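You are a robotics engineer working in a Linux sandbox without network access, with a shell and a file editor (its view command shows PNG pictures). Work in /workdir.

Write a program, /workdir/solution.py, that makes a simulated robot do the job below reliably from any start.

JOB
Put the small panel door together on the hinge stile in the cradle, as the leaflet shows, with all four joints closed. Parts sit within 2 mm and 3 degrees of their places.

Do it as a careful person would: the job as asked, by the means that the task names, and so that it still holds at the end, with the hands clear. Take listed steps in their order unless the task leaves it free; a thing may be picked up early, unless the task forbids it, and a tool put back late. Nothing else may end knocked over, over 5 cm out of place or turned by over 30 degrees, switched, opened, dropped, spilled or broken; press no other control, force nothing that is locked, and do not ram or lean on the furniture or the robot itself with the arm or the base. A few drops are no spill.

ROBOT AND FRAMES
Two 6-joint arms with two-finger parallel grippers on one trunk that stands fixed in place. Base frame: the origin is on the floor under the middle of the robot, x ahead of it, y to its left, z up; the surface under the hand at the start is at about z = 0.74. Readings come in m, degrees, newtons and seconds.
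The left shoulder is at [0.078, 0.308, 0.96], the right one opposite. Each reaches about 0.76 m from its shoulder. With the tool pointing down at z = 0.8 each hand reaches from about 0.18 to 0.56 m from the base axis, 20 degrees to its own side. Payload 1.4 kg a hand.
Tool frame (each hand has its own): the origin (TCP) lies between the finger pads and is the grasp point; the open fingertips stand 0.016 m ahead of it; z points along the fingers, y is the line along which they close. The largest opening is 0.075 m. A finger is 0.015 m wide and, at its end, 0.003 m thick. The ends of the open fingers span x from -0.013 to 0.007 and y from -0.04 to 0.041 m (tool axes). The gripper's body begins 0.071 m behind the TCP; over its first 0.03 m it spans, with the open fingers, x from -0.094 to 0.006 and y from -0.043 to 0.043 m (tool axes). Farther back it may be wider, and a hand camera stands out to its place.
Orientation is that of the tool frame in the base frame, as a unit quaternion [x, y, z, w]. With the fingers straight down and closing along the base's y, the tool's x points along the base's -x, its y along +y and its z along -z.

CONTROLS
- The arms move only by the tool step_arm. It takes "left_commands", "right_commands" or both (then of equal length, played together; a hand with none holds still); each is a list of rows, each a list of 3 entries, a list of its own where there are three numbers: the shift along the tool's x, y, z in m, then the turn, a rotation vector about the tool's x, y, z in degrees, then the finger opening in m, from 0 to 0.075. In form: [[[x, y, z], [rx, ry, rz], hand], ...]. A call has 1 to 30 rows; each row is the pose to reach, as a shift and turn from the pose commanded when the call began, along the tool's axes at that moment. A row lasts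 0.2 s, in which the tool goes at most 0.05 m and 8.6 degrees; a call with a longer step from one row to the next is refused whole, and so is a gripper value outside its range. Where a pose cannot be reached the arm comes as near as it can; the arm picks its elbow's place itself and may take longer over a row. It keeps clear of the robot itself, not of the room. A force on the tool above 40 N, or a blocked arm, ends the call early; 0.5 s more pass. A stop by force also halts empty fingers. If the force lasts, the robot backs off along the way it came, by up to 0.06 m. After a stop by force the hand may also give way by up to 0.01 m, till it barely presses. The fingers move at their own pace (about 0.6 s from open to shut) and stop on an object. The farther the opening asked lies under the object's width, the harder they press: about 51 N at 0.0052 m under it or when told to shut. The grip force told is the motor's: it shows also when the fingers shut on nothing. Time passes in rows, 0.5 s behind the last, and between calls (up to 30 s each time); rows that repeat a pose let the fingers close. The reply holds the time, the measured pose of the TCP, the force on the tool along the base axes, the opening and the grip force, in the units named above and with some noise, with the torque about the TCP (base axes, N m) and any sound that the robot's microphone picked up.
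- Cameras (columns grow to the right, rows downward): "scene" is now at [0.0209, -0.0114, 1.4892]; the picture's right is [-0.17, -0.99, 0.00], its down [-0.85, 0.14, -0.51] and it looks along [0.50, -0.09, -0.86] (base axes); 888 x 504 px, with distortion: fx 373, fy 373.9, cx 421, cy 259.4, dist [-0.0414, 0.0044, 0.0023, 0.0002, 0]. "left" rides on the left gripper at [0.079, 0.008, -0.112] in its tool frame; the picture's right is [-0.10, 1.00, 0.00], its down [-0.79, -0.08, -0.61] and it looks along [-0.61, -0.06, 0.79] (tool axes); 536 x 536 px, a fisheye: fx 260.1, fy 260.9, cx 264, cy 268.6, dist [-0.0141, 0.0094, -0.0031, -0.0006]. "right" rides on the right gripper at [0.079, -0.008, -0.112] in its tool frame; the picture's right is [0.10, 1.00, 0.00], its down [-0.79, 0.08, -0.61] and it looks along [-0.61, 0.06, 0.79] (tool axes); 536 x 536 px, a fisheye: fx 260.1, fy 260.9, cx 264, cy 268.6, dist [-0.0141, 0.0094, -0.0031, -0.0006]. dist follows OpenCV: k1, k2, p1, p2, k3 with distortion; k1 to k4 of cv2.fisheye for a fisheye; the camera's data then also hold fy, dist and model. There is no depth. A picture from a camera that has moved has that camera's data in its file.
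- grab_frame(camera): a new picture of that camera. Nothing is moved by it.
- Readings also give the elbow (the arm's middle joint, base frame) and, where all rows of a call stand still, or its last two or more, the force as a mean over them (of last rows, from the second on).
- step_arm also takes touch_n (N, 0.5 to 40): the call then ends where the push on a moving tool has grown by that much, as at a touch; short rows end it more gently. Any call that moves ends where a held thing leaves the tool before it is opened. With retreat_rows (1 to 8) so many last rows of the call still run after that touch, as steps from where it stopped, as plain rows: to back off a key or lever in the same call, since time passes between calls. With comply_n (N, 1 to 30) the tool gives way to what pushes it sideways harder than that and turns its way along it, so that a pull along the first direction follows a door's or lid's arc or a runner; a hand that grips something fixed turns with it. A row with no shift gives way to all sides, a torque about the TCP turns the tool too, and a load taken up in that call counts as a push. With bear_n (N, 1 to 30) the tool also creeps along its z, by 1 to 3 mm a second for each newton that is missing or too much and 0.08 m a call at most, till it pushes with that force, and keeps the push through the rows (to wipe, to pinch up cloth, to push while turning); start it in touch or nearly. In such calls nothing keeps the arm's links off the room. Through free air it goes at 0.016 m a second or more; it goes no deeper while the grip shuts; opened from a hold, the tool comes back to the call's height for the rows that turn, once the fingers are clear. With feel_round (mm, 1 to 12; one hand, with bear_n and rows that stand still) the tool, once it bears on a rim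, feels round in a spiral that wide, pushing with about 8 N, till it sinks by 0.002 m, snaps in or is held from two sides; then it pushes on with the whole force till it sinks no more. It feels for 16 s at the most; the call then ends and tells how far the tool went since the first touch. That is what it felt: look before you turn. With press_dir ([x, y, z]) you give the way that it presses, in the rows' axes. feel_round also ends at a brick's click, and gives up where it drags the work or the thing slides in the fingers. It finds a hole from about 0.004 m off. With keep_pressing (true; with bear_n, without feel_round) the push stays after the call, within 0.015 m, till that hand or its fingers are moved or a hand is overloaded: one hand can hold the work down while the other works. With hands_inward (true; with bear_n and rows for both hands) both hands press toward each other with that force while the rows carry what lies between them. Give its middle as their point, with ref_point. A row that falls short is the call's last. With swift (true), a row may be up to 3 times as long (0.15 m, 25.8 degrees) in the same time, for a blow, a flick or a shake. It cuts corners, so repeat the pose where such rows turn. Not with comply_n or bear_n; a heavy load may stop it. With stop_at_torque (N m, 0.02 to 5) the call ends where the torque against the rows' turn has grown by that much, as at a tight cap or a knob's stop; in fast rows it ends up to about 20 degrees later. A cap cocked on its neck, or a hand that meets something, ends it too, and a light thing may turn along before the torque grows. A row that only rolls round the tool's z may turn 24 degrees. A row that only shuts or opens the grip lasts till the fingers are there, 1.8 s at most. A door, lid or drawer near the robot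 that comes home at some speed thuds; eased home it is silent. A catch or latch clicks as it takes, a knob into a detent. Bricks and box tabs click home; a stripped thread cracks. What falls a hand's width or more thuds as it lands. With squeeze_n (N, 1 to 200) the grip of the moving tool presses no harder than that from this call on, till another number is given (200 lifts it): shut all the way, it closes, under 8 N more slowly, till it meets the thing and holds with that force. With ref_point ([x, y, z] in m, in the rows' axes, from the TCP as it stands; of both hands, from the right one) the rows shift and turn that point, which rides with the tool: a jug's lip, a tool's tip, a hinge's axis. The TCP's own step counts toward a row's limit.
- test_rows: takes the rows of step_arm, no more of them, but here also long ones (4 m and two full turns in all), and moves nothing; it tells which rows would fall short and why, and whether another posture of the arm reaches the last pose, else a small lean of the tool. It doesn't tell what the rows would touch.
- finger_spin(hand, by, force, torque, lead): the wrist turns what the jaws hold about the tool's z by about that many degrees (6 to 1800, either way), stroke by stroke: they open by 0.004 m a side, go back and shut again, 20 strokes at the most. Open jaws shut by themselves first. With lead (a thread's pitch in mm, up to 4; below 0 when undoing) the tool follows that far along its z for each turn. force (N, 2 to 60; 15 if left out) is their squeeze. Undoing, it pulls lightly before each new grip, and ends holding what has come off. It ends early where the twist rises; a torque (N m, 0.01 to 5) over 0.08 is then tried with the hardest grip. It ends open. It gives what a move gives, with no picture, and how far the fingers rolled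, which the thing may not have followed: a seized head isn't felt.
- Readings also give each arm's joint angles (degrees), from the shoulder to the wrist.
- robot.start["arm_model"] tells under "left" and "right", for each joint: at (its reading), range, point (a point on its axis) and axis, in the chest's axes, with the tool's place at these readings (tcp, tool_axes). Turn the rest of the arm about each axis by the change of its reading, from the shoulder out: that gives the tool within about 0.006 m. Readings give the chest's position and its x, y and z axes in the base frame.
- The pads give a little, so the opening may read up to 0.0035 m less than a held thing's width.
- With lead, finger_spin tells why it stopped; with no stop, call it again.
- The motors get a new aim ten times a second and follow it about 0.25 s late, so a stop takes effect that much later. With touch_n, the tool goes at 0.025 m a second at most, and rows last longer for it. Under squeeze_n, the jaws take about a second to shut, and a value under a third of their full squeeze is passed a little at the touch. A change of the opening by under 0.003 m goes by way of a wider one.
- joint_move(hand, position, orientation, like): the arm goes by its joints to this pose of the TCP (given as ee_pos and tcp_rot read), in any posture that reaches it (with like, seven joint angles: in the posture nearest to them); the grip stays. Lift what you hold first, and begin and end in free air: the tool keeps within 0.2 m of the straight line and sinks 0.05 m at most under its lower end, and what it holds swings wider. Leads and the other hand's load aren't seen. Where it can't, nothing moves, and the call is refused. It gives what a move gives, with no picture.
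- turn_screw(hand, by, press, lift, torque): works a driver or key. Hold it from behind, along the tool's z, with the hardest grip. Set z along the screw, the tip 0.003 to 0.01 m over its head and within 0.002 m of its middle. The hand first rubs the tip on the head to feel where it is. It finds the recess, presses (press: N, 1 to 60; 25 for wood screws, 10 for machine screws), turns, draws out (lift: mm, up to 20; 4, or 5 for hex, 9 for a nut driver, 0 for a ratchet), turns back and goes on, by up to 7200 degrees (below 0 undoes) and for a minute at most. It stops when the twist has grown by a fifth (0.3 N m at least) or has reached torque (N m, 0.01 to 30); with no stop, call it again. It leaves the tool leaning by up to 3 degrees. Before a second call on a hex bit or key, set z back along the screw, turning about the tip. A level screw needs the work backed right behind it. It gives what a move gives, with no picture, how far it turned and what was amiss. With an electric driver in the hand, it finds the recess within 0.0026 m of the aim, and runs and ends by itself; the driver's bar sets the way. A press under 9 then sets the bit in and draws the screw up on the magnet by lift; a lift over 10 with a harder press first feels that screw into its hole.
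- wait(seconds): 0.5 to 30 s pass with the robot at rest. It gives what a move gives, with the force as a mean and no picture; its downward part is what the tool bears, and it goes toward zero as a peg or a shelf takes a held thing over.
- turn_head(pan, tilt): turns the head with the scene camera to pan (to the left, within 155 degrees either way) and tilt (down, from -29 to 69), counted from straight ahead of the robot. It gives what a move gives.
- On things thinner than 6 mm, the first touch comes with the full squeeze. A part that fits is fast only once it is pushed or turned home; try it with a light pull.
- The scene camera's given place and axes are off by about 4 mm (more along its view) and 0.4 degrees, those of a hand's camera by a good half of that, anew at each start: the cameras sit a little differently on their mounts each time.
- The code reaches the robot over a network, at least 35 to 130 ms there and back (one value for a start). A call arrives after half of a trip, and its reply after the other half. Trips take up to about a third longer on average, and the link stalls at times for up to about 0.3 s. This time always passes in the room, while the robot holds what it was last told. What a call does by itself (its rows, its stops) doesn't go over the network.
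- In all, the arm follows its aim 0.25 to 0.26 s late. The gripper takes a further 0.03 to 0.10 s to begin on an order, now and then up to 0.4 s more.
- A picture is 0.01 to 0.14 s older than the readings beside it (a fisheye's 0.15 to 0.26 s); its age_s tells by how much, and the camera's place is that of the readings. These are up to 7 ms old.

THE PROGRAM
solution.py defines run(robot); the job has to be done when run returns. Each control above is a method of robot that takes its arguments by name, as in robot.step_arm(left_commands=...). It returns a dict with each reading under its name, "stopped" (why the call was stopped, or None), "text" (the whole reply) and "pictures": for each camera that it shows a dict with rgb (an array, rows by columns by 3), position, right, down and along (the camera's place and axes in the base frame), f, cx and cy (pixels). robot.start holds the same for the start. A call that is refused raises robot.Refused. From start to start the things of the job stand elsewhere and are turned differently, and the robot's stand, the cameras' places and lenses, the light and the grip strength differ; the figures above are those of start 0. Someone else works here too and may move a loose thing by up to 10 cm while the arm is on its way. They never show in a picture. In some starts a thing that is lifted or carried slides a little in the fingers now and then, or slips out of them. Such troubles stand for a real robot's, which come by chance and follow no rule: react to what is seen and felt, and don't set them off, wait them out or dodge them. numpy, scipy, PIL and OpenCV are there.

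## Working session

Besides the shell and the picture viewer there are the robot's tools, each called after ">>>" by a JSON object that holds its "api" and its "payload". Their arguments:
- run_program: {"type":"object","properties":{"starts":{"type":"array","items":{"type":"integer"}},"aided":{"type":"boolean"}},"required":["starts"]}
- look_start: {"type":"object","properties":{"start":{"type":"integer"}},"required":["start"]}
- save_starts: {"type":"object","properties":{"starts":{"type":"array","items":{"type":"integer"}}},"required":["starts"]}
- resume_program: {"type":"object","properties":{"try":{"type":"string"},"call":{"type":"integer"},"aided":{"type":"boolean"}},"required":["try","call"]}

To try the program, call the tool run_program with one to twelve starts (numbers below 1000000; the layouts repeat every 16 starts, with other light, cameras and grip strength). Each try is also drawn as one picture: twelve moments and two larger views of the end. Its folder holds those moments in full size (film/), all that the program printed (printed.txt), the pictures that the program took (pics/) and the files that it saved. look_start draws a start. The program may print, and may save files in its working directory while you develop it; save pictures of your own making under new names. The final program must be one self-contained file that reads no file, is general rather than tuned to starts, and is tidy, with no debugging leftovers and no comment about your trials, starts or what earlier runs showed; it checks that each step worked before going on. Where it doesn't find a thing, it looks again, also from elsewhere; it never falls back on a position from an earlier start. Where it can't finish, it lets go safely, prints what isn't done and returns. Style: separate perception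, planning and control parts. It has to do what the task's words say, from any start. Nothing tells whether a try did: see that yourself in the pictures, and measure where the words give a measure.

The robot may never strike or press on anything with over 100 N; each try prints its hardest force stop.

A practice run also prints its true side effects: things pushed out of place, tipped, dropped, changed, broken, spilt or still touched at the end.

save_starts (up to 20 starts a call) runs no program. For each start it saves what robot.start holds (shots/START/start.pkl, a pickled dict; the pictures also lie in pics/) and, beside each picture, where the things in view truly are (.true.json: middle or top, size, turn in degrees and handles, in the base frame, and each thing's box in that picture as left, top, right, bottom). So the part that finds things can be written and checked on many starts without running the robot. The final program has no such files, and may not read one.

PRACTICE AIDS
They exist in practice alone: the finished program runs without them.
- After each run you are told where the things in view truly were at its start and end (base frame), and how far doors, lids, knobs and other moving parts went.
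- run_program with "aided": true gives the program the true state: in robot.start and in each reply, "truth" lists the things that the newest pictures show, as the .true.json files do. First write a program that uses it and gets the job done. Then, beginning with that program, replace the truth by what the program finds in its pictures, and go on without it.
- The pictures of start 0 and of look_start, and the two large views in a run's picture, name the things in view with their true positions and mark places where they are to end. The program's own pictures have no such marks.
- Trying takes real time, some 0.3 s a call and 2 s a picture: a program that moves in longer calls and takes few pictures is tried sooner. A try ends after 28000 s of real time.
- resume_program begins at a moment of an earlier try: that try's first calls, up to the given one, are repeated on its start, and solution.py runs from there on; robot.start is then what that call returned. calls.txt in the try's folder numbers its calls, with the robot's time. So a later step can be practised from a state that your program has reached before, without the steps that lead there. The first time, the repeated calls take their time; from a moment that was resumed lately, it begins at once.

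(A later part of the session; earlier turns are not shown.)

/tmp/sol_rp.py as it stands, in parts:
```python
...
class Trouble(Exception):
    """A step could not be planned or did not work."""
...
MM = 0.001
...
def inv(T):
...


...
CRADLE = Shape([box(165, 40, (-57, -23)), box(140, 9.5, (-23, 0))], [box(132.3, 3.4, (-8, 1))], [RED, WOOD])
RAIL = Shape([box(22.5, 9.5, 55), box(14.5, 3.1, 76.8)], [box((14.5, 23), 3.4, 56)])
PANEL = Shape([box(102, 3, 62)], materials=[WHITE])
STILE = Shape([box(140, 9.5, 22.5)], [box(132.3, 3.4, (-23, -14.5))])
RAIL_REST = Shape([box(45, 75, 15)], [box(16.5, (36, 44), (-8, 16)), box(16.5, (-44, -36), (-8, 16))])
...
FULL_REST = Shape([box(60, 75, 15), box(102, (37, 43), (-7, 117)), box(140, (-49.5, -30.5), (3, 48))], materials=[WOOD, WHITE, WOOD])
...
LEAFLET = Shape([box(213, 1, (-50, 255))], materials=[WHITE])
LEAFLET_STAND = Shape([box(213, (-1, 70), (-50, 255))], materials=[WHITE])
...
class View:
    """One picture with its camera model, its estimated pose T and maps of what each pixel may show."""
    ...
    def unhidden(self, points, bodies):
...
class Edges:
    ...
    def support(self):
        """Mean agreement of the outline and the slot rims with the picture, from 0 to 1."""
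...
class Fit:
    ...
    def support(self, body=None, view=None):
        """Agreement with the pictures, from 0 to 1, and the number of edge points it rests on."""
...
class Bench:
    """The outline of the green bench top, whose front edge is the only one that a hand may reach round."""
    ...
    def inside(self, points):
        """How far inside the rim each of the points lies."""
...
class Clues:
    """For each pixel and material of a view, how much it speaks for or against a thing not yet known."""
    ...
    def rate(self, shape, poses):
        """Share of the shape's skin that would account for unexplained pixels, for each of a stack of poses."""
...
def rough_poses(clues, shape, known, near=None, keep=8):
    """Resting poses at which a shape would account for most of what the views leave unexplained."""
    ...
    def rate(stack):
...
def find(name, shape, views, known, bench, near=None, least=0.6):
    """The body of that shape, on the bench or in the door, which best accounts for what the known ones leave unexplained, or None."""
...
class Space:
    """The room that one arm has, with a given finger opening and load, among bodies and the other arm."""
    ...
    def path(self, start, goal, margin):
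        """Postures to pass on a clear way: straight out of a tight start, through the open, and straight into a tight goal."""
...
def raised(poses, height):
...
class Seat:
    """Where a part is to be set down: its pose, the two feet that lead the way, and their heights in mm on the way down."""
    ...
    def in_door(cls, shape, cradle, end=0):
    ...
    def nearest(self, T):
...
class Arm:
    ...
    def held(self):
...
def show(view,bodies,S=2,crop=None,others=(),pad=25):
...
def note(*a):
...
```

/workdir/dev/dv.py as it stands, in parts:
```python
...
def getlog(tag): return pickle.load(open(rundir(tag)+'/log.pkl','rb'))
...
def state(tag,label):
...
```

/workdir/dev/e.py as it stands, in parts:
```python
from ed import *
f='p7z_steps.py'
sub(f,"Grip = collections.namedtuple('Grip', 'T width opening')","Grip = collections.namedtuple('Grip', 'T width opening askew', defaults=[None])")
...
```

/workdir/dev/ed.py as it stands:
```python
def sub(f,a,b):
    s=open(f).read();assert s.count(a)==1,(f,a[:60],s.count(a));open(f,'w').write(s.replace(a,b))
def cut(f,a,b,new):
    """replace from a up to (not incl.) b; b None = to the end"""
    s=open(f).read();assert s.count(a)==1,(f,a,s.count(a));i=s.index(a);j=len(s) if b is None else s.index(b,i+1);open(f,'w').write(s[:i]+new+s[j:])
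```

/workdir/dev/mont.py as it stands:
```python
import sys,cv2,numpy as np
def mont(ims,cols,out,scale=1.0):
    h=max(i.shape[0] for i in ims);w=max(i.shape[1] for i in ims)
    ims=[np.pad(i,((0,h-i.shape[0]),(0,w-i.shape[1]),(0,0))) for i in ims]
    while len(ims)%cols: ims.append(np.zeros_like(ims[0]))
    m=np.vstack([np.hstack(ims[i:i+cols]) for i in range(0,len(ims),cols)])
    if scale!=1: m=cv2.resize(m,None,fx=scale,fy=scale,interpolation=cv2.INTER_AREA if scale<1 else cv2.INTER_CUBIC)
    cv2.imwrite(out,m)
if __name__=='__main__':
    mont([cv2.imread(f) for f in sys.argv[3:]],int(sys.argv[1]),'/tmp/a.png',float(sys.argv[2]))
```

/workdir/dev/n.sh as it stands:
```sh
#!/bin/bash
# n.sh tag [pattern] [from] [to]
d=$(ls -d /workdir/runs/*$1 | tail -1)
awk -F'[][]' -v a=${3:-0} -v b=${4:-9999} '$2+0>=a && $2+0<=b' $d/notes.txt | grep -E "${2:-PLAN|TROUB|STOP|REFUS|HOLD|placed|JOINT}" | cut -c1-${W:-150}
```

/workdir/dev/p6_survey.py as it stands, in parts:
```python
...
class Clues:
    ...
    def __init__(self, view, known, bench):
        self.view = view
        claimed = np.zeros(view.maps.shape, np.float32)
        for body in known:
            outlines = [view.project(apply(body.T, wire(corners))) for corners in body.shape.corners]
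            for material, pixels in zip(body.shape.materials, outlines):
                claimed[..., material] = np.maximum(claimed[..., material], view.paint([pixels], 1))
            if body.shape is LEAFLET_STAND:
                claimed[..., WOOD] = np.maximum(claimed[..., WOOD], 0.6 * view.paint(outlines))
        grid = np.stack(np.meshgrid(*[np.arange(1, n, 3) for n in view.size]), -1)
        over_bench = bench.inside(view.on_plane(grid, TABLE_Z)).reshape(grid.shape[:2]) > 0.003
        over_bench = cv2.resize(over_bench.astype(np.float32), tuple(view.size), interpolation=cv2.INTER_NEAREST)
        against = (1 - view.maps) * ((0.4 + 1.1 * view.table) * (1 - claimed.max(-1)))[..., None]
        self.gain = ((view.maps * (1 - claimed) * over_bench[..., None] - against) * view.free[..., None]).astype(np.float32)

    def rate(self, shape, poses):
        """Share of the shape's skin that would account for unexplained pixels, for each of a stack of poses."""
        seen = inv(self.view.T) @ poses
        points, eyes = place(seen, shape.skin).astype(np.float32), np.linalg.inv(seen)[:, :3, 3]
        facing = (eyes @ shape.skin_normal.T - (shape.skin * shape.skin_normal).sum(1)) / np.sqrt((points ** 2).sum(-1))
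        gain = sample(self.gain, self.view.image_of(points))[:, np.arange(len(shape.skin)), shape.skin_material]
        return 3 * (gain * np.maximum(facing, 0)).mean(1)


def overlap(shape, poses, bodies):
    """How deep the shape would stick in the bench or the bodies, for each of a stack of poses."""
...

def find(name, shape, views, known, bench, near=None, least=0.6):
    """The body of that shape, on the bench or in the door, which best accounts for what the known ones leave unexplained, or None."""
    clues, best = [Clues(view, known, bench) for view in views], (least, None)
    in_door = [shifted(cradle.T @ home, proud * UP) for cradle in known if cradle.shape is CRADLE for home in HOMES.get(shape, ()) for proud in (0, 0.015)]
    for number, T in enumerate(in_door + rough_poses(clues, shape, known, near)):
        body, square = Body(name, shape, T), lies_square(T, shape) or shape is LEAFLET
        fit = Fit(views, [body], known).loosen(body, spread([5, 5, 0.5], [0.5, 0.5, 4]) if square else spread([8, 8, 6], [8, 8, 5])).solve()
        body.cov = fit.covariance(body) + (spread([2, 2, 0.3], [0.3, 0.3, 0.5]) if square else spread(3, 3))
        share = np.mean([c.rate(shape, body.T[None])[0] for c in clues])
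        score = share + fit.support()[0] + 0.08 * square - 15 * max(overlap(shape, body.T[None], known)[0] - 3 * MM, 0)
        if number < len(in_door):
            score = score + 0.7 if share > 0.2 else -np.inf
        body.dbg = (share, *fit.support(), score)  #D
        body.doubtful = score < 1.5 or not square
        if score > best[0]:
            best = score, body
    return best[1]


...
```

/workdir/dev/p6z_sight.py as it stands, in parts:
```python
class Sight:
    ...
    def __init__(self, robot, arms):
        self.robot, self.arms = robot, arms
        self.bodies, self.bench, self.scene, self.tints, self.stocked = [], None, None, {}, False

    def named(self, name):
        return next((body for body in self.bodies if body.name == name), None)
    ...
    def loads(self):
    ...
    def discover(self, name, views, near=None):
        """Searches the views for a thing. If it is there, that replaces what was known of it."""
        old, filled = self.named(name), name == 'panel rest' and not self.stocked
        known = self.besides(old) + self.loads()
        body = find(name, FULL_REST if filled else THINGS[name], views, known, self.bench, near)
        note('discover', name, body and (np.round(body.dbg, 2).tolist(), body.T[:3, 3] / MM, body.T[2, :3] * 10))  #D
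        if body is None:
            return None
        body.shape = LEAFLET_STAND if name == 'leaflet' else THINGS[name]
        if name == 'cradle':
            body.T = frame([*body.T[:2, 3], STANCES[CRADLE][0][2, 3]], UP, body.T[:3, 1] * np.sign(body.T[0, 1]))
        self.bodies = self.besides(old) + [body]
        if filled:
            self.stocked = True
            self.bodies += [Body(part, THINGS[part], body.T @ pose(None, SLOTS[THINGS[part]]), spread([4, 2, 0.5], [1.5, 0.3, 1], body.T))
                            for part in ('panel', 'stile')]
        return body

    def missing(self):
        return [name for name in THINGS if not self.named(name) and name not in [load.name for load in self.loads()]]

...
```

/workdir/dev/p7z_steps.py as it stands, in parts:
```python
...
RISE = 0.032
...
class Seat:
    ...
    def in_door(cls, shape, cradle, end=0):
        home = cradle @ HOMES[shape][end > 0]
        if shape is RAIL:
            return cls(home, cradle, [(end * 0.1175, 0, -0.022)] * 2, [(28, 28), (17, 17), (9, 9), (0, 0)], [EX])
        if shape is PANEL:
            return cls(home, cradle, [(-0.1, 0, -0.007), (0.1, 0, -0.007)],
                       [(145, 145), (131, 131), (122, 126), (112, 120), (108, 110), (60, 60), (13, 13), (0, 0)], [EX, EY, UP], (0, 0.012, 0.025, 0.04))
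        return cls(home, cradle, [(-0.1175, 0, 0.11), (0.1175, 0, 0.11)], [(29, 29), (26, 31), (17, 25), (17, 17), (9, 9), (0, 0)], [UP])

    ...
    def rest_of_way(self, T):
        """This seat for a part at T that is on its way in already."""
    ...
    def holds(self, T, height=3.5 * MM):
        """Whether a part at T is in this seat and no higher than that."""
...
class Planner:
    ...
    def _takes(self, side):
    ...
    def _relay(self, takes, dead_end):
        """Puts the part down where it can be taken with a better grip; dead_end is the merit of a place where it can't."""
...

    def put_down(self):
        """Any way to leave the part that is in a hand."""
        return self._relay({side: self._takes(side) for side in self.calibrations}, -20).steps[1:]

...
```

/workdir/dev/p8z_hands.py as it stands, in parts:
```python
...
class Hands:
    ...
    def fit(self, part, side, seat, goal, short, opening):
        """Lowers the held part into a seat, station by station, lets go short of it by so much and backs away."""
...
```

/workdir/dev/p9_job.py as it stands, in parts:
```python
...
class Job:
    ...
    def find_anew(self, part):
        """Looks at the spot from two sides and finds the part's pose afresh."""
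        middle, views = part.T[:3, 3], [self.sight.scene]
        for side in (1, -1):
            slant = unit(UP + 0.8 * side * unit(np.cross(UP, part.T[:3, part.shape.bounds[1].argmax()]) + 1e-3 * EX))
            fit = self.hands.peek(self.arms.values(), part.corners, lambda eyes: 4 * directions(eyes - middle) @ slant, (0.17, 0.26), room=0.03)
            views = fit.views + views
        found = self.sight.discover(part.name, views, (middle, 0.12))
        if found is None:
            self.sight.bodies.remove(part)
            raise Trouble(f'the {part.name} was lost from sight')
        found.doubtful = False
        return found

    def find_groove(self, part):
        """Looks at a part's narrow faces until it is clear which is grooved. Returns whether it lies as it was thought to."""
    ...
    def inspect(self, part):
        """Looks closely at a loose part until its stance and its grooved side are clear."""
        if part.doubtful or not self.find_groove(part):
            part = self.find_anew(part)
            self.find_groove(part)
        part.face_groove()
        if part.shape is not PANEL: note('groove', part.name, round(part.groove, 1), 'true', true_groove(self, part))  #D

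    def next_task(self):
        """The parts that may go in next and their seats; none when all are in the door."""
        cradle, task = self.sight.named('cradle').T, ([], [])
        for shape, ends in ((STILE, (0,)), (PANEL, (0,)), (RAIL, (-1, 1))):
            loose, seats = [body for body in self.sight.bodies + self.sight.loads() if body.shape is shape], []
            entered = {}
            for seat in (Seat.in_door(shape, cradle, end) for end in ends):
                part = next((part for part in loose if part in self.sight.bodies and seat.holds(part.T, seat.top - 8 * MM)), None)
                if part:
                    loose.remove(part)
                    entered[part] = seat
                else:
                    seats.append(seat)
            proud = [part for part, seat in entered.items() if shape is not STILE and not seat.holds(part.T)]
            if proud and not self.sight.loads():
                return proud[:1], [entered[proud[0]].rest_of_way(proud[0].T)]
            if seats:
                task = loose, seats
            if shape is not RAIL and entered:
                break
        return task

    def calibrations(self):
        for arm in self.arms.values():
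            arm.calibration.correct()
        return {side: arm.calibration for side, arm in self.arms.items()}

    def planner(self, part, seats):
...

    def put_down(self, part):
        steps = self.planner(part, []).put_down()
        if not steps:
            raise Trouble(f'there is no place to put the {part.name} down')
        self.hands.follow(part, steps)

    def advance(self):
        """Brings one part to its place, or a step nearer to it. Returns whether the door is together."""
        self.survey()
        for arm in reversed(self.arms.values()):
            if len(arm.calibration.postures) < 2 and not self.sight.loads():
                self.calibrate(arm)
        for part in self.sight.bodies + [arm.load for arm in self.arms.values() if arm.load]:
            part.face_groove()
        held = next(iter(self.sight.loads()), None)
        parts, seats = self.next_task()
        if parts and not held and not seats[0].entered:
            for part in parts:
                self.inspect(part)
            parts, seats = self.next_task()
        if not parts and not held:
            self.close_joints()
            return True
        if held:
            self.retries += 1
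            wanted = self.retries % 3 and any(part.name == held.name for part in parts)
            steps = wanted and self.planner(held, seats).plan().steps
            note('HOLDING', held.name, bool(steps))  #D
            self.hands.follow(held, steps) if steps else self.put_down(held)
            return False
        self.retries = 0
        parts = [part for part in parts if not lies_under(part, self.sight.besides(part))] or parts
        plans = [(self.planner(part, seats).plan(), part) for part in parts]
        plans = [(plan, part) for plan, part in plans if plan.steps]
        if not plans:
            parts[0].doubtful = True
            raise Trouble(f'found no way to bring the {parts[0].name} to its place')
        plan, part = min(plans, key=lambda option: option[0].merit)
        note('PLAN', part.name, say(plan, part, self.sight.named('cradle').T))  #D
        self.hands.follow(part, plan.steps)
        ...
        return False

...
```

View /tmp/a.jpg

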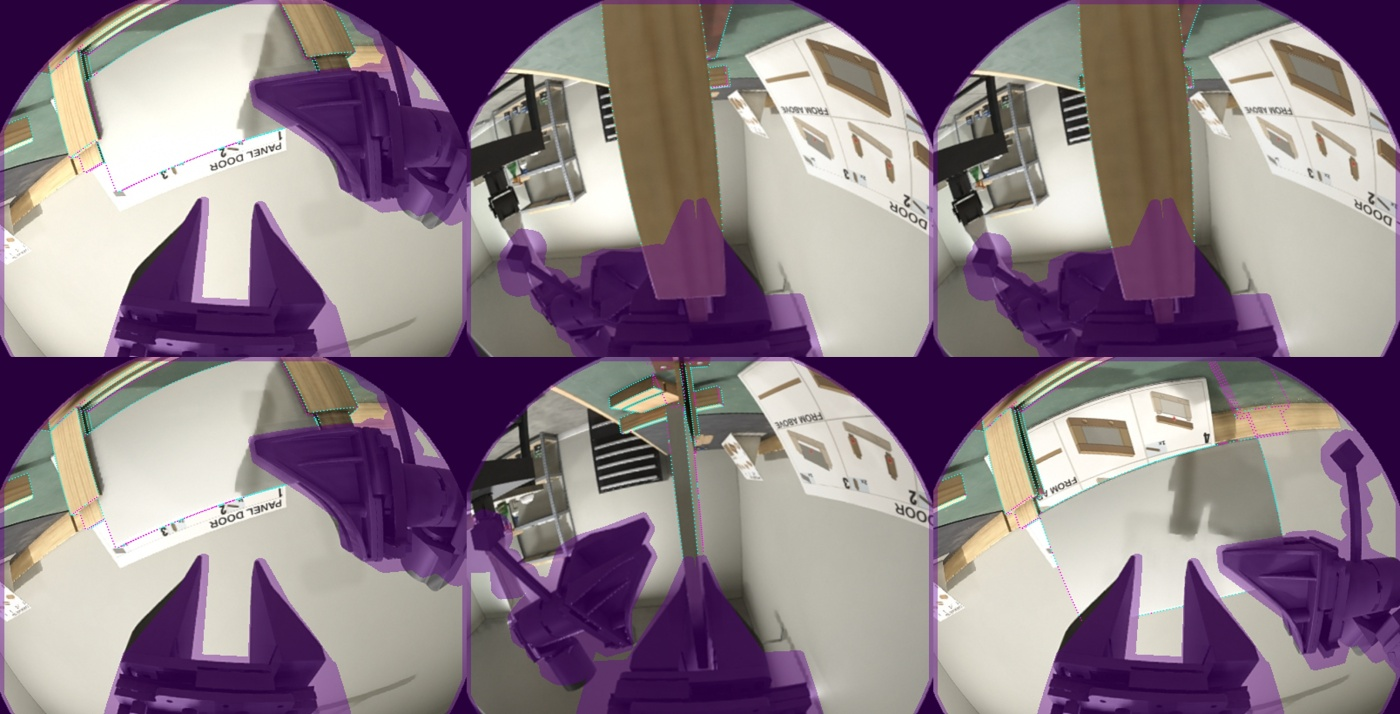

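```bash
cd /workdir/dev; W=210 ./n.sh 026_start108 . 242 283 | cut -c1-170; cat p3_robot.py | sed -n 60,123p; python - <<'E'
from dv import *
job=state('026_start108','hover_pl');a=job.arms['left'];print(inv(a.load.T)[:3]*[1,1,1,1e3],a.width)
C=job.sight.named('cradle').T;seat=Seat.in_door(PANEL,C);g=seat.nearest(a.held.T)
sp=Space(a.calibration,job.sight.bench,[b for b in job.sight.bodies if b.shape is RAIL],a.width)
for h in (40,44,48,52,56,60,66,70): print(h,sp.rate(raised(g,h*MM)[None]@inv(a.load.T))[2]*1e3)
print((inv(C)@raised(g,.04)@inv(a.load.T))[:3]*[1,1,1,1e3])
E
```

```text
[242] stock panel rest:1.00 panel:1.00 stile:1.00 rail rest:1.00 rail 2:1.00 rail 1:1.00
[242] PLAN panel -2.2 take r w6/34 at[-1  0 17] tilt8; HAND [ 0.6 -0.   1. ] to w6 at[ 55   0 -46]; fit l x-0.0 z[10  0 -1] short 40
[247] look ['r'] ['[ 1.1  1.  -0.4  0.1 -0.4 -0.1]'] ce:0.57/118 pt:0.76/163 pl:0.67/178 se:0.52/126 rt:0.82/29 r2:0.73/87
[247]   confirms panel 0.67 178 1.0
[249] look ['r'] ['[ 0.5  0.6 -2.2  0.2 -0.4 -0.1]'] ce:0.55/92 pt:0.76/192 pl:0.60/218 se:0.43/118 rt:0.82/25 r2:0.70/90
[249]   confirms panel 0.6 218 1.0
[252] look ['r'] ['[ 0.3  0.3 -3.4  0.3 -0.5 -0.1]'] ce:0.55/88 pt:0.76/187 pl:0.51/201 se:0.39/111 rt:0.83/25 r2:0.70/90
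[252]   confirms panel 0.51 201 1.0
[255] look ['r'] ['[ 0.5  0.1 -4.   0.3 -0.5 -0.1]'] ce:0.55/89 pt:0.77/187 pl:0.40/192 se:0.38/106 rt:0.83/25 r2:0.70/92 r1:0.58/1
[255]   confirms panel 0.4 192 1.0
[257] before close [ 1.6 -0.   1.2  0.1 -0.5 -0.4]
[258] width 0.0053
[260]   confirms panel 0.46 85 1.0
[260] look ['r'] ['[ 1.1  1.6 -2.4  0.3 -0.3  0. ]'] ce:0.56/134 pt:0.79/188 se:0.44/136 rt:0.83/25 r2:0.69/89 r1:0.33/6 pl:0.46/85
[260] in hand [-2.6 -1.3  0.4  0.4 -0.7  0.5] est-true [ 0.3  1.5 16.3] tilt 1
[262]   settle [ -1.9  -4.4  -2.2 -12.9  -1.1   0.8] 10.5mm 1.98 bias [-0.4 -1.7  0.3 -0.5  0.1 -2.1]
[263]   settle [ 0.3 -1.3 -3.9 -0.5  0.3 -0.2] 4.4mm 0.56 bias [ -1.4  -5.2  -0.9 -10.8  -0.4  -1.7]
[264]   confirms panel 0.34 115 1.0
[264] look ['r'] ['[-1.8  0.3 -1.8  0.2  0.   0.2]'] ce:0.71/255 rt:0.81/75 r2:0.66/104 r1:0.68/41 pl:0.34/115
[269] look ['l'] ['[-0.3 -1.1  0.1 -0.1 -0.2 -0.2]'] ce:0.59/219 pt:0.64/56 se:0.55/35 rt:0.76/49 r2:0.50/65 r1:0.64/95 pl:0.19/67
[269]   confirms panel 0.19 67 1.0
[272] look ['l'] ['[ 0.1 -1.3  0.5 -0.1 -0.1 -0.2]'] ce:0.60/250 pt:0.63/49 se:0.59/35 rt:0.82/16 r2:0.47/68 r1:0.62/95 pl:0.31/115
[272]   confirms panel 0.31 115 1.0
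[275] look ['l'] ['[ 0.  -1.4  0.7 -0.  -0.1 -0.2]'] ce:0.63/262 pt:0.71/56 se:0.42/35 rt:0.82/9 r2:0.50/67 r1:0.65/95 pl:0.37/91
[275]   confirms panel 0.37 91 1.0
[277] look ['l'] ['[ 0.3 -1.2  0.8 -0.  -0.1 -0.1]'] ce:0.65/276 pt:0.65/64 se:0.55/36 r2:0.57/59 r1:0.63/98 pl:0.37/98
[277]   confirms panel 0.37 98 1.0
[277] before close [ 1.1  1.   0.4  0.1 -0.2 -0.2]
[278] width 0.0052
[281]   confirms panel 0.32 65 1.0
[281] look ['l'] ['[ 0.  -1.6  0.8 -0.  -0.1 -0.2]'] ce:0.65/278 pt:0.66/64 se:0.57/36 r2:0.49/76 r1:0.63/98 pl:0.32/65
    elbow = np.pi - np.arccos((UPPER_ARM ** 2 + FOREARM ** 2 - d * d) / (2 * UPPER_ARM * FOREARM)) + FOREARM_SET
    return np.stack([-s * heading, shoulder, elbow, pitch - shoulder - elbow + np.pi / 2, np.pi / 2 + s * swing, -s * roll], -1)


def slack(q):
    """Degrees that the joints have left to their limits, the stretched elbow included."""
    room = np.minimum(q - Q_LOW, Q_HIGH - q)
    room[..., 2] = np.minimum(room[..., 2], 0.5 * (q[..., 2] - FOREARM_SET) - 6 * DEG)
    return np.nan_to_num(room.min(-1) / DEG, nan=-99.0)


def camera_mount(side):
    s = SIDES[side]
    return frame([0.079, 0.0083 * s, -0.1125], [-0.6077, -0.0588 * s, 0.792], [-0.7884, -0.0749 * s, -0.6105])


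def hand_outline(width):
    """Convex pieces of the fingers and the gripper's body, as corner points in the tool frame."""
    def section(s, z, back, thick):
        return [(x, s * (width / 2 / MM + y), z) for x in (-back, 7) for y in (0, thick)]

    pieces = []
    for s in (1, -1):
        pieces += [section(s, 16, 8, 3) + section(s, -25, 42, 11), section(s, -25, 42, 11) + section(s, -62, 70, 24) + section(s, -70, 75, 24)]
    pieces.append(list(itertools.product((-94, 6), (-43, 43), (-63, -95))))
    pieces.append(list(itertools.product((-74, -14), (-30, 30), (-95, -170))))
    return [np.array(piece) * MM for piece in pieces]


def wire(corners, count=5):
    """Points along all chords of a convex piece, so that its outline stays right in a fisheye."""
    return np.vstack([np.linspace(a, b, count) for a, b in itertools.combinations(corners, 2)])


def hand_balls(width):
    """Centres and radii of balls that fill out a hand, in the tool frame; the camera's are for either side."""
    balls = []
    for s in (1, -1):
        for z, back, thick in ((14.5, 8, 3), (4, 17, 5), (-8, 28, 7), (-25, 42, 11), (-42, 55, 16), (-60, 70, 24)):
            r = thick / 2
            balls += [(x, s * (width / 2 / MM + r), z, r) for x in np.linspace(r - back, 7 - r, 2 if z > 0 else 3)]
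    balls += [(x, y, -77, 15) for x in (-80, -56, -32, -8) for y in (-31, 0, 31)]
    balls += [(-44, 0, z, 33) for z in (-112, -140, -166)]
    balls = np.vstack([np.array(balls) * MM, CAMERA_BALLS])
    return balls[:, :3], balls[:, 3]


def arm_balls(side, q):
    """Centres and radii of balls along the links, for a stack of joint angles."""
    s = SIDES[side]
    out = np.stack([np.cos(q[:, 0]), -s * np.sin(q[:, 0]), 0 * q[:, 0]], -1)

    def toward(angle):
        return out * np.sin(angle)[:, None] + UP * np.cos(angle)[:, None]

    shoulder = [.06, .3 * s, .96] + .02 * out
    elbow = shoulder + UPPER_ARM * toward(q[:, 1])
    wrist = elbow + FOREARM * toward(q[:, 1] + q[:, 2] - FOREARM_SET)
    pitch = q[:, 1:4].sum(1)
    swivel = wrist + .074 * toward(pitch) + .05 * toward(pitch - np.pi / 2)
    centres = [(shoulder + elbow) / 2, elbow] + [elbow + k * (wrist - elbow) for k in (.25, .5, .75, 1)] + [(wrist + swivel) / 2, swivel]
    return np.stack(centres, 1), np.array([.05, .06, .05, .045, .04, .042, .042, .04])


[[  0.12   0.01  -0.99  63.91]
 [ -0.     1.     0.01   0.23]
 [  0.99   0.     0.12 -29.02]] 0.0052
40 [-3.79]
44 [-3.28]
48 [-0.57]
52 [2.96]
56 [6.74]
60 [10.6]
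66 [16.48]
70 [20.43]
[[ -0.12  -0.01   0.99 -63.91]
 [ -0.     1.     0.01   0.23]
 [ -0.99  -0.    -0.12 124.02]]
```

```bash
cd /workdir/dev; cat p7_plan.py
```

```text
# ======================================================================================================
# Planning: clearance and paths
# ======================================================================================================

def part_balls(shape):
    """Balls along the rim of each of a part's flat blocks."""
    centres, radii = [], []
    for lo, hi in shape.blocks:
        r = (hi[1] - lo[1]) / 2
        xs, zs = (np.linspace(lo[k] + r, hi[k] - r, 2 + int((hi[k] - lo[k] - 2 * r) / (18 * MM))) for k in (0, 2))
        rim = [(x, 0, z) for x, z in itertools.product(xs, zs) if x in xs[[0, -1]] or z in zs[[0, -1]]]
        centres += rim
        radii += [r] * len(rim)
    return np.array(centres), np.array(radii)


def gaps(centres, radii, other_centres, other_radii):
    """Least gap between each of a stack of ball sets and one other set."""
    squared = (centres ** 2).sum(-1)[..., None] + (other_centres ** 2).sum(-1) - 2 * centres @ other_centres.T
    return (np.sqrt(np.maximum(squared, 0)) - radii[:, None] - other_radii).min((-1, -2))


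class Space:
    """The room that one arm has, with a given finger opening and load, among bodies and the other arm."""

    TIP_LEEWAY = 6 * MM
    TRUNK = Body('trunk', Shape([box(70, 70, (900, 1600)), box((-200, 170), 465, (750, 912))]), np.eye(4))

    def __init__(self, calibration, bench, bodies, width, load=None, other=None):
        self.calibration, self.bench, self.bodies = calibration, bench, list(bodies)
        self.other, self.load = other, load
        self.centres, self.radii = hand_balls(width)
        self.tips = np.flatnonzero((self.centres[:, 2] > 0))
        if load is not None:
            centres, radii = part_balls(load.shape)
            self.centres, self.radii = np.vstack([self.centres, apply(load.T, centres)]), np.concatenate([self.radii, radii])

    def balls(self, q):
        calibration = self.calibration
        links, radii = arm_balls(calibration.side, q + calibration.bend(q))
        centres = np.concatenate([place(calibration.tool(q), self.centres), apply(calibration.base, links)], 1)
        return centres.astype(np.float32), np.concatenate([self.radii, radii]).astype(np.float32)

    def clearance(self, q):
        """Least gap to anything for each of a stack of postures."""
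        return np.concatenate([np.zeros(0)] + [self._clearance(q[i:i + 300]) for i in range(0, len(q), 300)])

    def _clearance(self, q):
        centres, radii = self.balls(q)
        height = self.bench.distance(centres) - radii
        height[:, self.tips] += self.TIP_LEEWAY
        gap = height.min(1)
        own = len(self.radii)
        gap = np.minimum(gap, (np.linalg.norm(centres[:, :own] - centres[:, own, None], axis=-1) - radii[:own] - radii[own]).min(1))
        for body in self.bodies + [self.TRUNK]:
            balls = np.r_[:own, own + 4:len(radii)] if body is self.TRUNK else slice(None)
            gap = np.minimum(gap, (body.distance(centres[:, balls]) - radii[balls]).min(1))
        return gap if self.other is None else np.minimum(gap, gaps(centres, radii, *self.other) - 14 * MM)

    def rate(self, poses):
        """Joint angles, joint slack in degrees and clearance for each of a stack of tool poses."""
        q = self.calibration.joints(poses)
        room, gap = self.calibration.slack(q), np.full(len(q), -1.0)
        gap[room > 0] = self.clearance(q[room > 0])
        return q, room, gap

    def way_out(self, q, margin):
        """Postures, from q on, along the straight line that best leads into the open; a part in a seat goes up."""
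        tool, first = self.calibration.tool(q), self.clearance(q[None])[0]
        back, reaches = -tool[:3, 2], np.arange(0, 0.17 if self.load else 0.11, 0.005)
        ways = [UP] if self.load and first < 0 else [back, unit(UP + back + 1e-3 * EX), UP, unit(UP - EX)]
        best = -np.inf, q[None]
        for direction in ways if first < margin else []:
            way, room, gap = self.rate(np.array([shifted(tool, reach * direction) for reach in reaches]))
            way[0], gap[0], room[0] = q, first, 1
            count = np.cumprod((room > 0) & ((gap > first - 2 * MM) | (len(ways) == 1))).sum()
            gap = np.minimum(gap[:count], margin)
            best = max(best, (gap.sum() + gap.max() * (len(reaches) - count), way[:gap.argmax() + 1]), key=lambda option: option[0])
        return best[1]

    def path(self, start, goal, margin):
        """Postures to pass on a clear way: straight out of a tight start, through the open, and straight into a tight goal."""
        out, back = self.way_out(start, margin), self.way_out(goal, margin)[::-1]
        crossing = (self._crossing(out[-1], back[0], margin, self._safety)
                    or self._crossing(out[-1], back[0], margin - 0.01, self.clearance))
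        if not crossing:
            raise Trouble(f'there is no clear way for the {self.calibration.side} arm')
        return [*out[1::2], out[-1], *crossing, *back[1:-1:2], goal]

    def _safety(self, q):
        """The clearance, which for a loaded hand also counts how far the load is from leaving the bench."""
        if not self.load:
            return self.clearance(q)
        return np.minimum(self.clearance(q), self.bench.inside((self.calibration.tool(q) @ self.load.T)[:, :3, 3]) - 0.03)

    def _crossing(self, start, goal, margin, clearance):
        """Postures to pass on a clear way, if one is found; close to its ends the way may be as tight as they are."""
        ends = np.array([start, goal])
        tight, spots = clearance(ends) - 2 * MM, self.calibration.tool(ends)
        weights = np.array([1, 1, 0.7, 0.5, 0.4, 0.25])

        def clear(a, b):
            q = np.linspace(a, b, 2 + int(np.abs((b - a) * weights).sum() / (2.5 * DEG)))
            tools = self.calibration.tool(q)
            away = np.linalg.norm(tools[:, None, :3] - spots[:, :3], axis=-2) @ [0.05, 0.05, 0.05, 1]
            return (clearance(q) >= np.minimum(margin, (tight + 0.25 * away).min(1))).all()

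        if clear(start, goal):
            return [goal]
        trees = [[(start, None)], [(goal, None)]]
        for attempt in range(1000):
            grown, met = trees[attempt % 2], trees[1 - attempt % 2]
            if attempt % 6 < 4:
                T = self.calibration.tool(grown[RANDOM.integers(len(grown))][0])
                aim = self.calibration.joints(nudged(T, RANDOM.normal([-.04, 0, .07, 0, 0, 0], [.06, .06, .06, .25, .25, .25])))
            else:
                aim = RANDOM.uniform(np.array([-60, -30, 50, -70, 20, -110]) * DEG, np.array([70, 50, 160, 80, 160, 110]) * DEG)
            if self.calibration.slack(aim) < 2:
                continue
            near = min(grown, key=lambda node: np.linalg.norm((node[0] - aim) * weights))
            aim = near[0] + (aim - near[0]) * min(1, 30 * DEG / np.linalg.norm((aim - near[0]) * weights))
            if not clear(near[0], aim):
                continue
            grown.append((aim, near))
            far = min(met, key=lambda node: np.linalg.norm((node[0] - aim) * weights))
            if clear(aim, far[0]):
                way = self._trace(grown[-1])[::-1] + self._trace(far)
                return self._shorten(way[::-1] if attempt % 2 else way, clear)
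        return []

    @staticmethod
    def _trace(node):
        way = []
        while node is not None:
            way.append(node[0])
            node = node[1]
        return way

    @staticmethod
    def _shorten(way, clear):
        kept, i = [], 0
        while i < len(way) - 1:
            i = next(j for j in range(len(way) - 1, i, -1) if j == i + 1 or clear(way[i], way[j]))
            kept.append(way[i])
        return kept


def viewpoint(space, current, targets, hiders, merit, margin, distance=(0.13, 0.3)):
    """The merit and the posture for the best look at the target points; merit rates a stack of camera positions."""
    calibration, count, middle = space.calibration, 6000, targets.mean(0)
    sight = RANDOM.normal(size=(count, 3))
    sight[:, 2] = -np.abs(sight[:, 2]) + 0.1
    sight /= np.linalg.norm(sight, axis=1, keepdims=True)
    eyes = middle - sight * RANDOM.uniform(distance[0], distance[1] + 0.15, (count, 1))
    down = np.cross(sight, np.cross(UP + 0.8 * EX + 0.7 * RANDOM.normal(size=(count, 3)), sight))
    down /= np.linalg.norm(down, axis=1, keepdims=True)
    askew = Rotation.from_rotvec(RANDOM.uniform([-0.65, -0.35, 0], [-0.25, 0.35, 0], (count, 3))).as_matrix()
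    cameras = np.tile(np.eye(4), (count, 1, 1))
    cameras[:, :3, :3], cameras[:, :3, 3] = np.stack([np.cross(down, sight), down, sight], -1) @ askew, eyes
    q, room, gap = space.rate(cameras @ inv(calibration.mount))
    local = (targets - eyes[:, None]) @ cameras[:, :3, :3]
    local /= np.linalg.norm(local, axis=-1, keepdims=True)
    framed = (local[..., 2] > np.cos(53 * DEG)) & (local[..., 1] < -0.14 + 0.35 * np.maximum(np.abs(local[..., 0]) - 0.35, 0))
    score = (merit(eyes) + 4 * framed.mean(1) + 0.03 * np.minimum(room, 15) - 0.25 * np.abs(q - current).sum(1) / np.pi
             - 8 * np.maximum(np.linalg.norm(eyes - middle, axis=1) - distance[1], 0))
    order = [i for i in np.argsort(-np.nan_to_num(score, nan=-99)) if room[i] > 5 and gap[i] > margin][:250]
    hidden = [np.any([body.hides(eyes[i], targets) for body in hiders], 0).mean() for i in order]
    return max(((score[i] - 6 * share, q[i]) for i, share in zip(order, hidden)), key=lambda found: found[0], default=(-np.inf, None))
```

```bash
cd /workdir/dev; cat surveytest.py; cat > /tmp/s120.py <<'E'
import sys;sys.path.insert(0,'/workdir/dev')
from dv import *
L=getlog('026_start120')
p=[r['pictures']['scene'] for n,k,r in L if n=='grab_frame' and 'scene' in r.get('pictures',{})][0]
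v=View(p);b=Bench(v);B=[]
for n,sh in (('cradle',CRADLE),('leaflet',LEAFLET),('panel rest',FULL_REST),('rail rest',RAIL_REST),('rail 1',RAIL),('rail 2',RAIL)):
    x=find(n,sh,[v],B,b);print(n,x.dbg,x.T[:3,3],b.inside(x.T[:3,3]));B.append(x)
    if sh is LEAFLET: x.shape=LEAFLET_STAND
for T in rough_poses([Clues(v,B[:-1],b)],RAIL,B[:-1]): print(T[:3,3],T[2,:3],Clues(v,B[:-1],b).rate(RAIL,T[None]))
cv2.imwrite('/tmp/a.jpg',show(v,B,2)[:700,300:1500])
E
python /tmp/s120.py
```

```text
from dv import *
import dv
dv.note=lambda *a:None
NAMES={'door rail':'rail','plywood panel':'panel','plain stile':'stile','rail rest':'rail rest','panel rest':'panel rest','hinge stile':'cradle'}
def one(tag):
    L=getlog(tag);i=next(i for i,(n,k,r) in enumerate(L) if n=='grab_frame' and k['camera']=='scene')
    last=[r for n,k,r in L[:i] if 'left_ee_pos' in r][-1]
    class R: start=last;grab_frame=staticmethod(lambda camera:L[i][2])
    s=Sight(R,{side:Arm(R,side) for side in SIDES});s.take_stock([s.overview()])
    T=L[i][2].get('truth',[]);T=T if isinstance(T,list) else T['things'];out=[]
    for t in T:
        if t['name'] in NAMES:
            d=[np.linalg.norm((b.T[:3,3]-t['centre'])[:2]) for b in s.bodies if b.name.startswith(NAMES[t['name']]) and ('rest' in b.name)==('rest' in t['name'])]
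            if min(d,default=1)>.013: out.append(f"{t['name']} {min(d,default=1)*1e3:.0f}")
    print(tag,s.missing(),out,[b.name for b in s.bodies if b.doubtful and b.shape is RAIL],flush=True)
for d in sorted(glob.glob('/workdir/runs/'+sys.argv[1])): one(os.path.basename(d))
cradle (np.float64(0.5711117445638633), np.float64(0.614653418127306), np.int64(167), np.float64(1.2657651626911695)) [ 0.63 -0.02  0.8 ] 0.20601748145284612
leaflet (np.float64(0.8531968053960957), np.float64(0.6346274541947172), np.int64(121), np.float64(1.567824259590813)) [ 0.79 -0.08  0.78] 0.2802185091073187
panel rest (np.float64(0.668230707243823), np.float64(0.760213881436585), np.int64(119), np.float64(1.508444588680408)) [ 0.42 -0.22  0.76] 0.20862422649883391
rail rest (np.float64(0.9649013037977141), np.float64(0.8569781475178543), np.int64(62), np.float64(1.9018794513155686)) [0.83 0.2  0.75] 0.19513667082660913
rail 1 (np.float64(0.9339717695785095), np.float64(0.5501159020140783), np.int64(39), np.float64(1.564087671592588)) [0.58 0.14 0.75] 0.06460770235735522
rail 2 (np.float64(0.4965203978268074), np.float64(0.6047192952430456), np.int64(34), np.float64(1.1545804140139595)) [0.58 0.16 0.75] 0.04799284994059774
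[0.58 0.16 0.75] [0. 1. 0.] [0.5]
[1.1  0.01 0.78] [0.95 0.   0.31] [0.36]
[1.11 0.01 0.76] [1. 0. 0.] [0.36]
[ 0.72 -0.16  0.78] [0. 1. 0.] [0.37]
[ 0.72 -0.16  0.78] [0. 1. 0.] [0.37]
[ 0.71 -0.18  0.78] [0. 1. 0.] [0.36]
[ 0.71 -0.18  0.78] [0.95 0.   0.31] [0.37]
[ 0.72 -0.16  0.78] [0.95 0.   0.31] [0.36]
```

View /tmp/a.jpg

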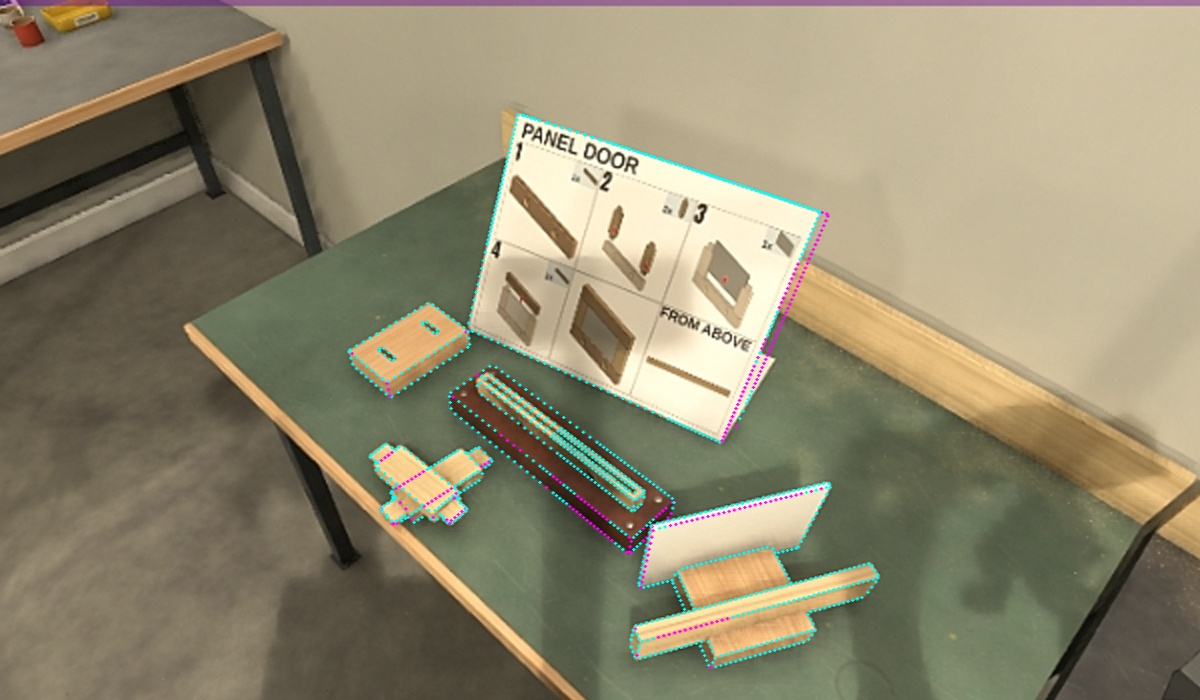

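```bash
cd /workdir/dev; PYTHONPATH=. python - <<'E'
from ed import *
# --- perception
sub('p6_survey.py','''        self.view = view
        claimed =''','''        self.view, self.screens = view, [body for body in known if body.shape is LEAFLET_STAND]
        claimed =''')
sub('p6_survey.py','''        return 3 * (gain * np.maximum(facing, 0)).mean(1)''','''        return 3 * (gain * np.maximum(facing, 0)).mean(1) * self.view.unhidden(poses[:, :3, 3], self.screens)''')
sub('p6_survey.py','''near=None, least=0.6):
    """The body of that shape, on the bench or in the door, which best accounts for what the known ones leave unexplained, or None."""
    clues, best = [Clues(view, known, bench) for view in views], (least, None)''','''near=None, refuted=()):
    """The body of that shape, on the bench or in the door, which best accounts for what the known ones leave unexplained, or None.

    near is a centre and radius to search within; refuted are spots where a closer look has found nothing.
    """
    clues, best = [Clues(view, known, bench) for view in views], (0.6, None)''')
sub('p6_survey.py','''        score = share + fit.support()[0] + 0.08 * square - 15 * max(overlap(shape, body.T[None], known)[0] - 3 * MM, 0)
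''','''        support, count = fit.support()
        score = share + support * min(count / 16, 1) + 0.08 * square - 15 * max(overlap(shape, body.T[None], known)[0] - 3 * MM, 0)
        score -= 0.25 * sum(np.linalg.norm(spot - body.T[:3, 3]) < 0.03 for spot in refuted) * (near is None)
''')
sub('p6z_sight.py','''self.stocked = [], None, None, {}, False
''','''self.stocked = [], None, None, {}, False
        self.refuted = []
''')
sub('p6z_sight.py',"known, self.bench, near)","known, self.bench, near, self.refuted)")
sub('p6z_sight.py','''    def missing(self):''','''    def forget(self, name):
        """Gives up a thing that a closer look has not borne out."""
        body = self.named(name)
        self.refuted.append(body.T[:3, 3])
        self.bodies.remove(body)

    def missing(self):''')
sub('p9_job.py','''            self.sight.bodies.remove(part)
            raise Trouble(f'the {part.name} was lost from sight')''','''            raise Trouble(f'the {part.name} was lost from sight')''')
sub('p9_job.py','''        if part.doubtful or not self.find_groove(part):
            part = self.find_anew(part)
            self.find_groove(part)
''','''        try:
            if part.doubtful or not self.find_groove(part):
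                part = self.find_anew(part)
                self.find_groove(part)
        except Trouble:
            self.sight.forget(part.name)
            raise
''')
# --- task order
cut('p9_job.py','    def next_task(self):','    def calibrations(self):','''    def next_task(self):
        """The parts that may go in next, their seats, and the later parts that are in the door too early, topmost first."""
        cradle, task, above = self.sight.named('cradle').T, ([], [], {}), {}
        for shape, ends in ((STILE, (0,)), (PANEL, (0,)), (RAIL, (-1, 1))):
            loose, seats, entered = [body for body in self.sight.bodies + self.sight.loads() if body.shape is shape], [], {}
            for seat in (Seat.in_door(shape, cradle, end) for end in ends):
                part = next((part for part in loose if part in self.sight.bodies and seat.holds(part.T, seat.top - 8 * MM)), None)
                if part:
                    loose.remove(part)
                    entered[part] = seat
                else:
                    seats.append(seat)
            proud = [part for part, seat in entered.items() if shape is not STILE and not seat.holds(part.T)]
            if proud and not above and not self.sight.loads():
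                task = proud[:1], [entered[proud[0]].rest_of_way(proud[0].T)], {}
            elif seats:
                task = loose, seats, above
            above = {**above, **entered}
        return task

''')
sub('p9_job.py','''    def put_down(self, part):
        steps = self.planner(part, []).put_down()
''','''    def put_down(self, part, rise=RISE):
        steps = self.planner(part, []).put_down(rise)
''')
sub('p9_job.py','''        parts, seats = self.next_task()
        if parts and not held and not seats[0].entered:
            for part in parts:
                self.inspect(part)
            parts, seats = self.next_task()
''','''        parts, seats, in_the_way = self.next_task()
        if parts and not held and not seats[0].entered:
            for part in parts:
                self.inspect(part)
            parts, seats, in_the_way = self.next_task()
''')
sub('p9_job.py',"wanted = self.retries % 3 and any(","wanted = self.retries % 3 and not in_the_way and any(")
sub('p9_job.py','''        self.retries = 0
        parts = [part''','''        self.retries = 0
        for part, seat in in_the_way.items():
            note('TAKING OUT', part.name)  #D
            self.put_down(part, seat.top + 5 * MM)
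            return False
        parts = [part''')
sub('p7z_steps.py','''    def put_down(self):
        """Any way to leave the part that is in a hand."""
        return self._relay({side: self._takes(side) for side in self.calibrations}, -20).steps[1:]''','''    def put_down(self, rise):
        """Any way to leave the part somewhere; if it is not in a hand yet, it is first lifted by so much."""
        self.rise = rise
        return self._relay({side: self._takes(side) for side in self.calibrations}, -20).steps[self.holder is not None:]''')
sub('p7z_steps.py',"(0, 0.012, 0.025, 0.04))","(0, 0.012, 0.025, 0.04, 0.055))")
E
sed -n '/def fit(self/,/def press/p' p8z_hands.py | grep -n "" | sed -n 1,20p
```

```text
1:    def fit(self, part, side, seat, goal, short, opening):
2:        """Lowers the held part into a seat, station by station, lets go short of it by so much and backs away."""
3:        arm, sight = self.arms[side], self.sight
4:        self.purpose = side, goal @ inv(arm.load.T)
5:        hand = (goal @ inv(arm.load.T) @ pose(None, -0.1 * UP))[:3, 3]
6:        far_first = 1 if seat.entered or np.argmax(np.linalg.norm(seat.feet - hand, axis=1)) == 0 else -1
7:        stations = [np.outer(np.maximum(heights[::far_first], short), UP) for heights in seat.heights]
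8:
9:        def tool_at(offsets):
10:            return seat.pose(goal, offsets) @ inv(arm.load.T)
11:
12:        def measure():
13:            sight.look(eyes)
14:            if arm.load.doubtful:
15:                self.check_load(arm, eyes)
16:            offsets = seat.offsets(arm.held.T)
17:            note('    feet', (offsets / MM).ravel(), 'tilt', rotvec(inv(goal) @ arm.held.T) / DEG, 'F', arm.force, tru(self, arm.held))  #D
18:            return offsets
19:
20:        def line_up(offsets, tries):
```

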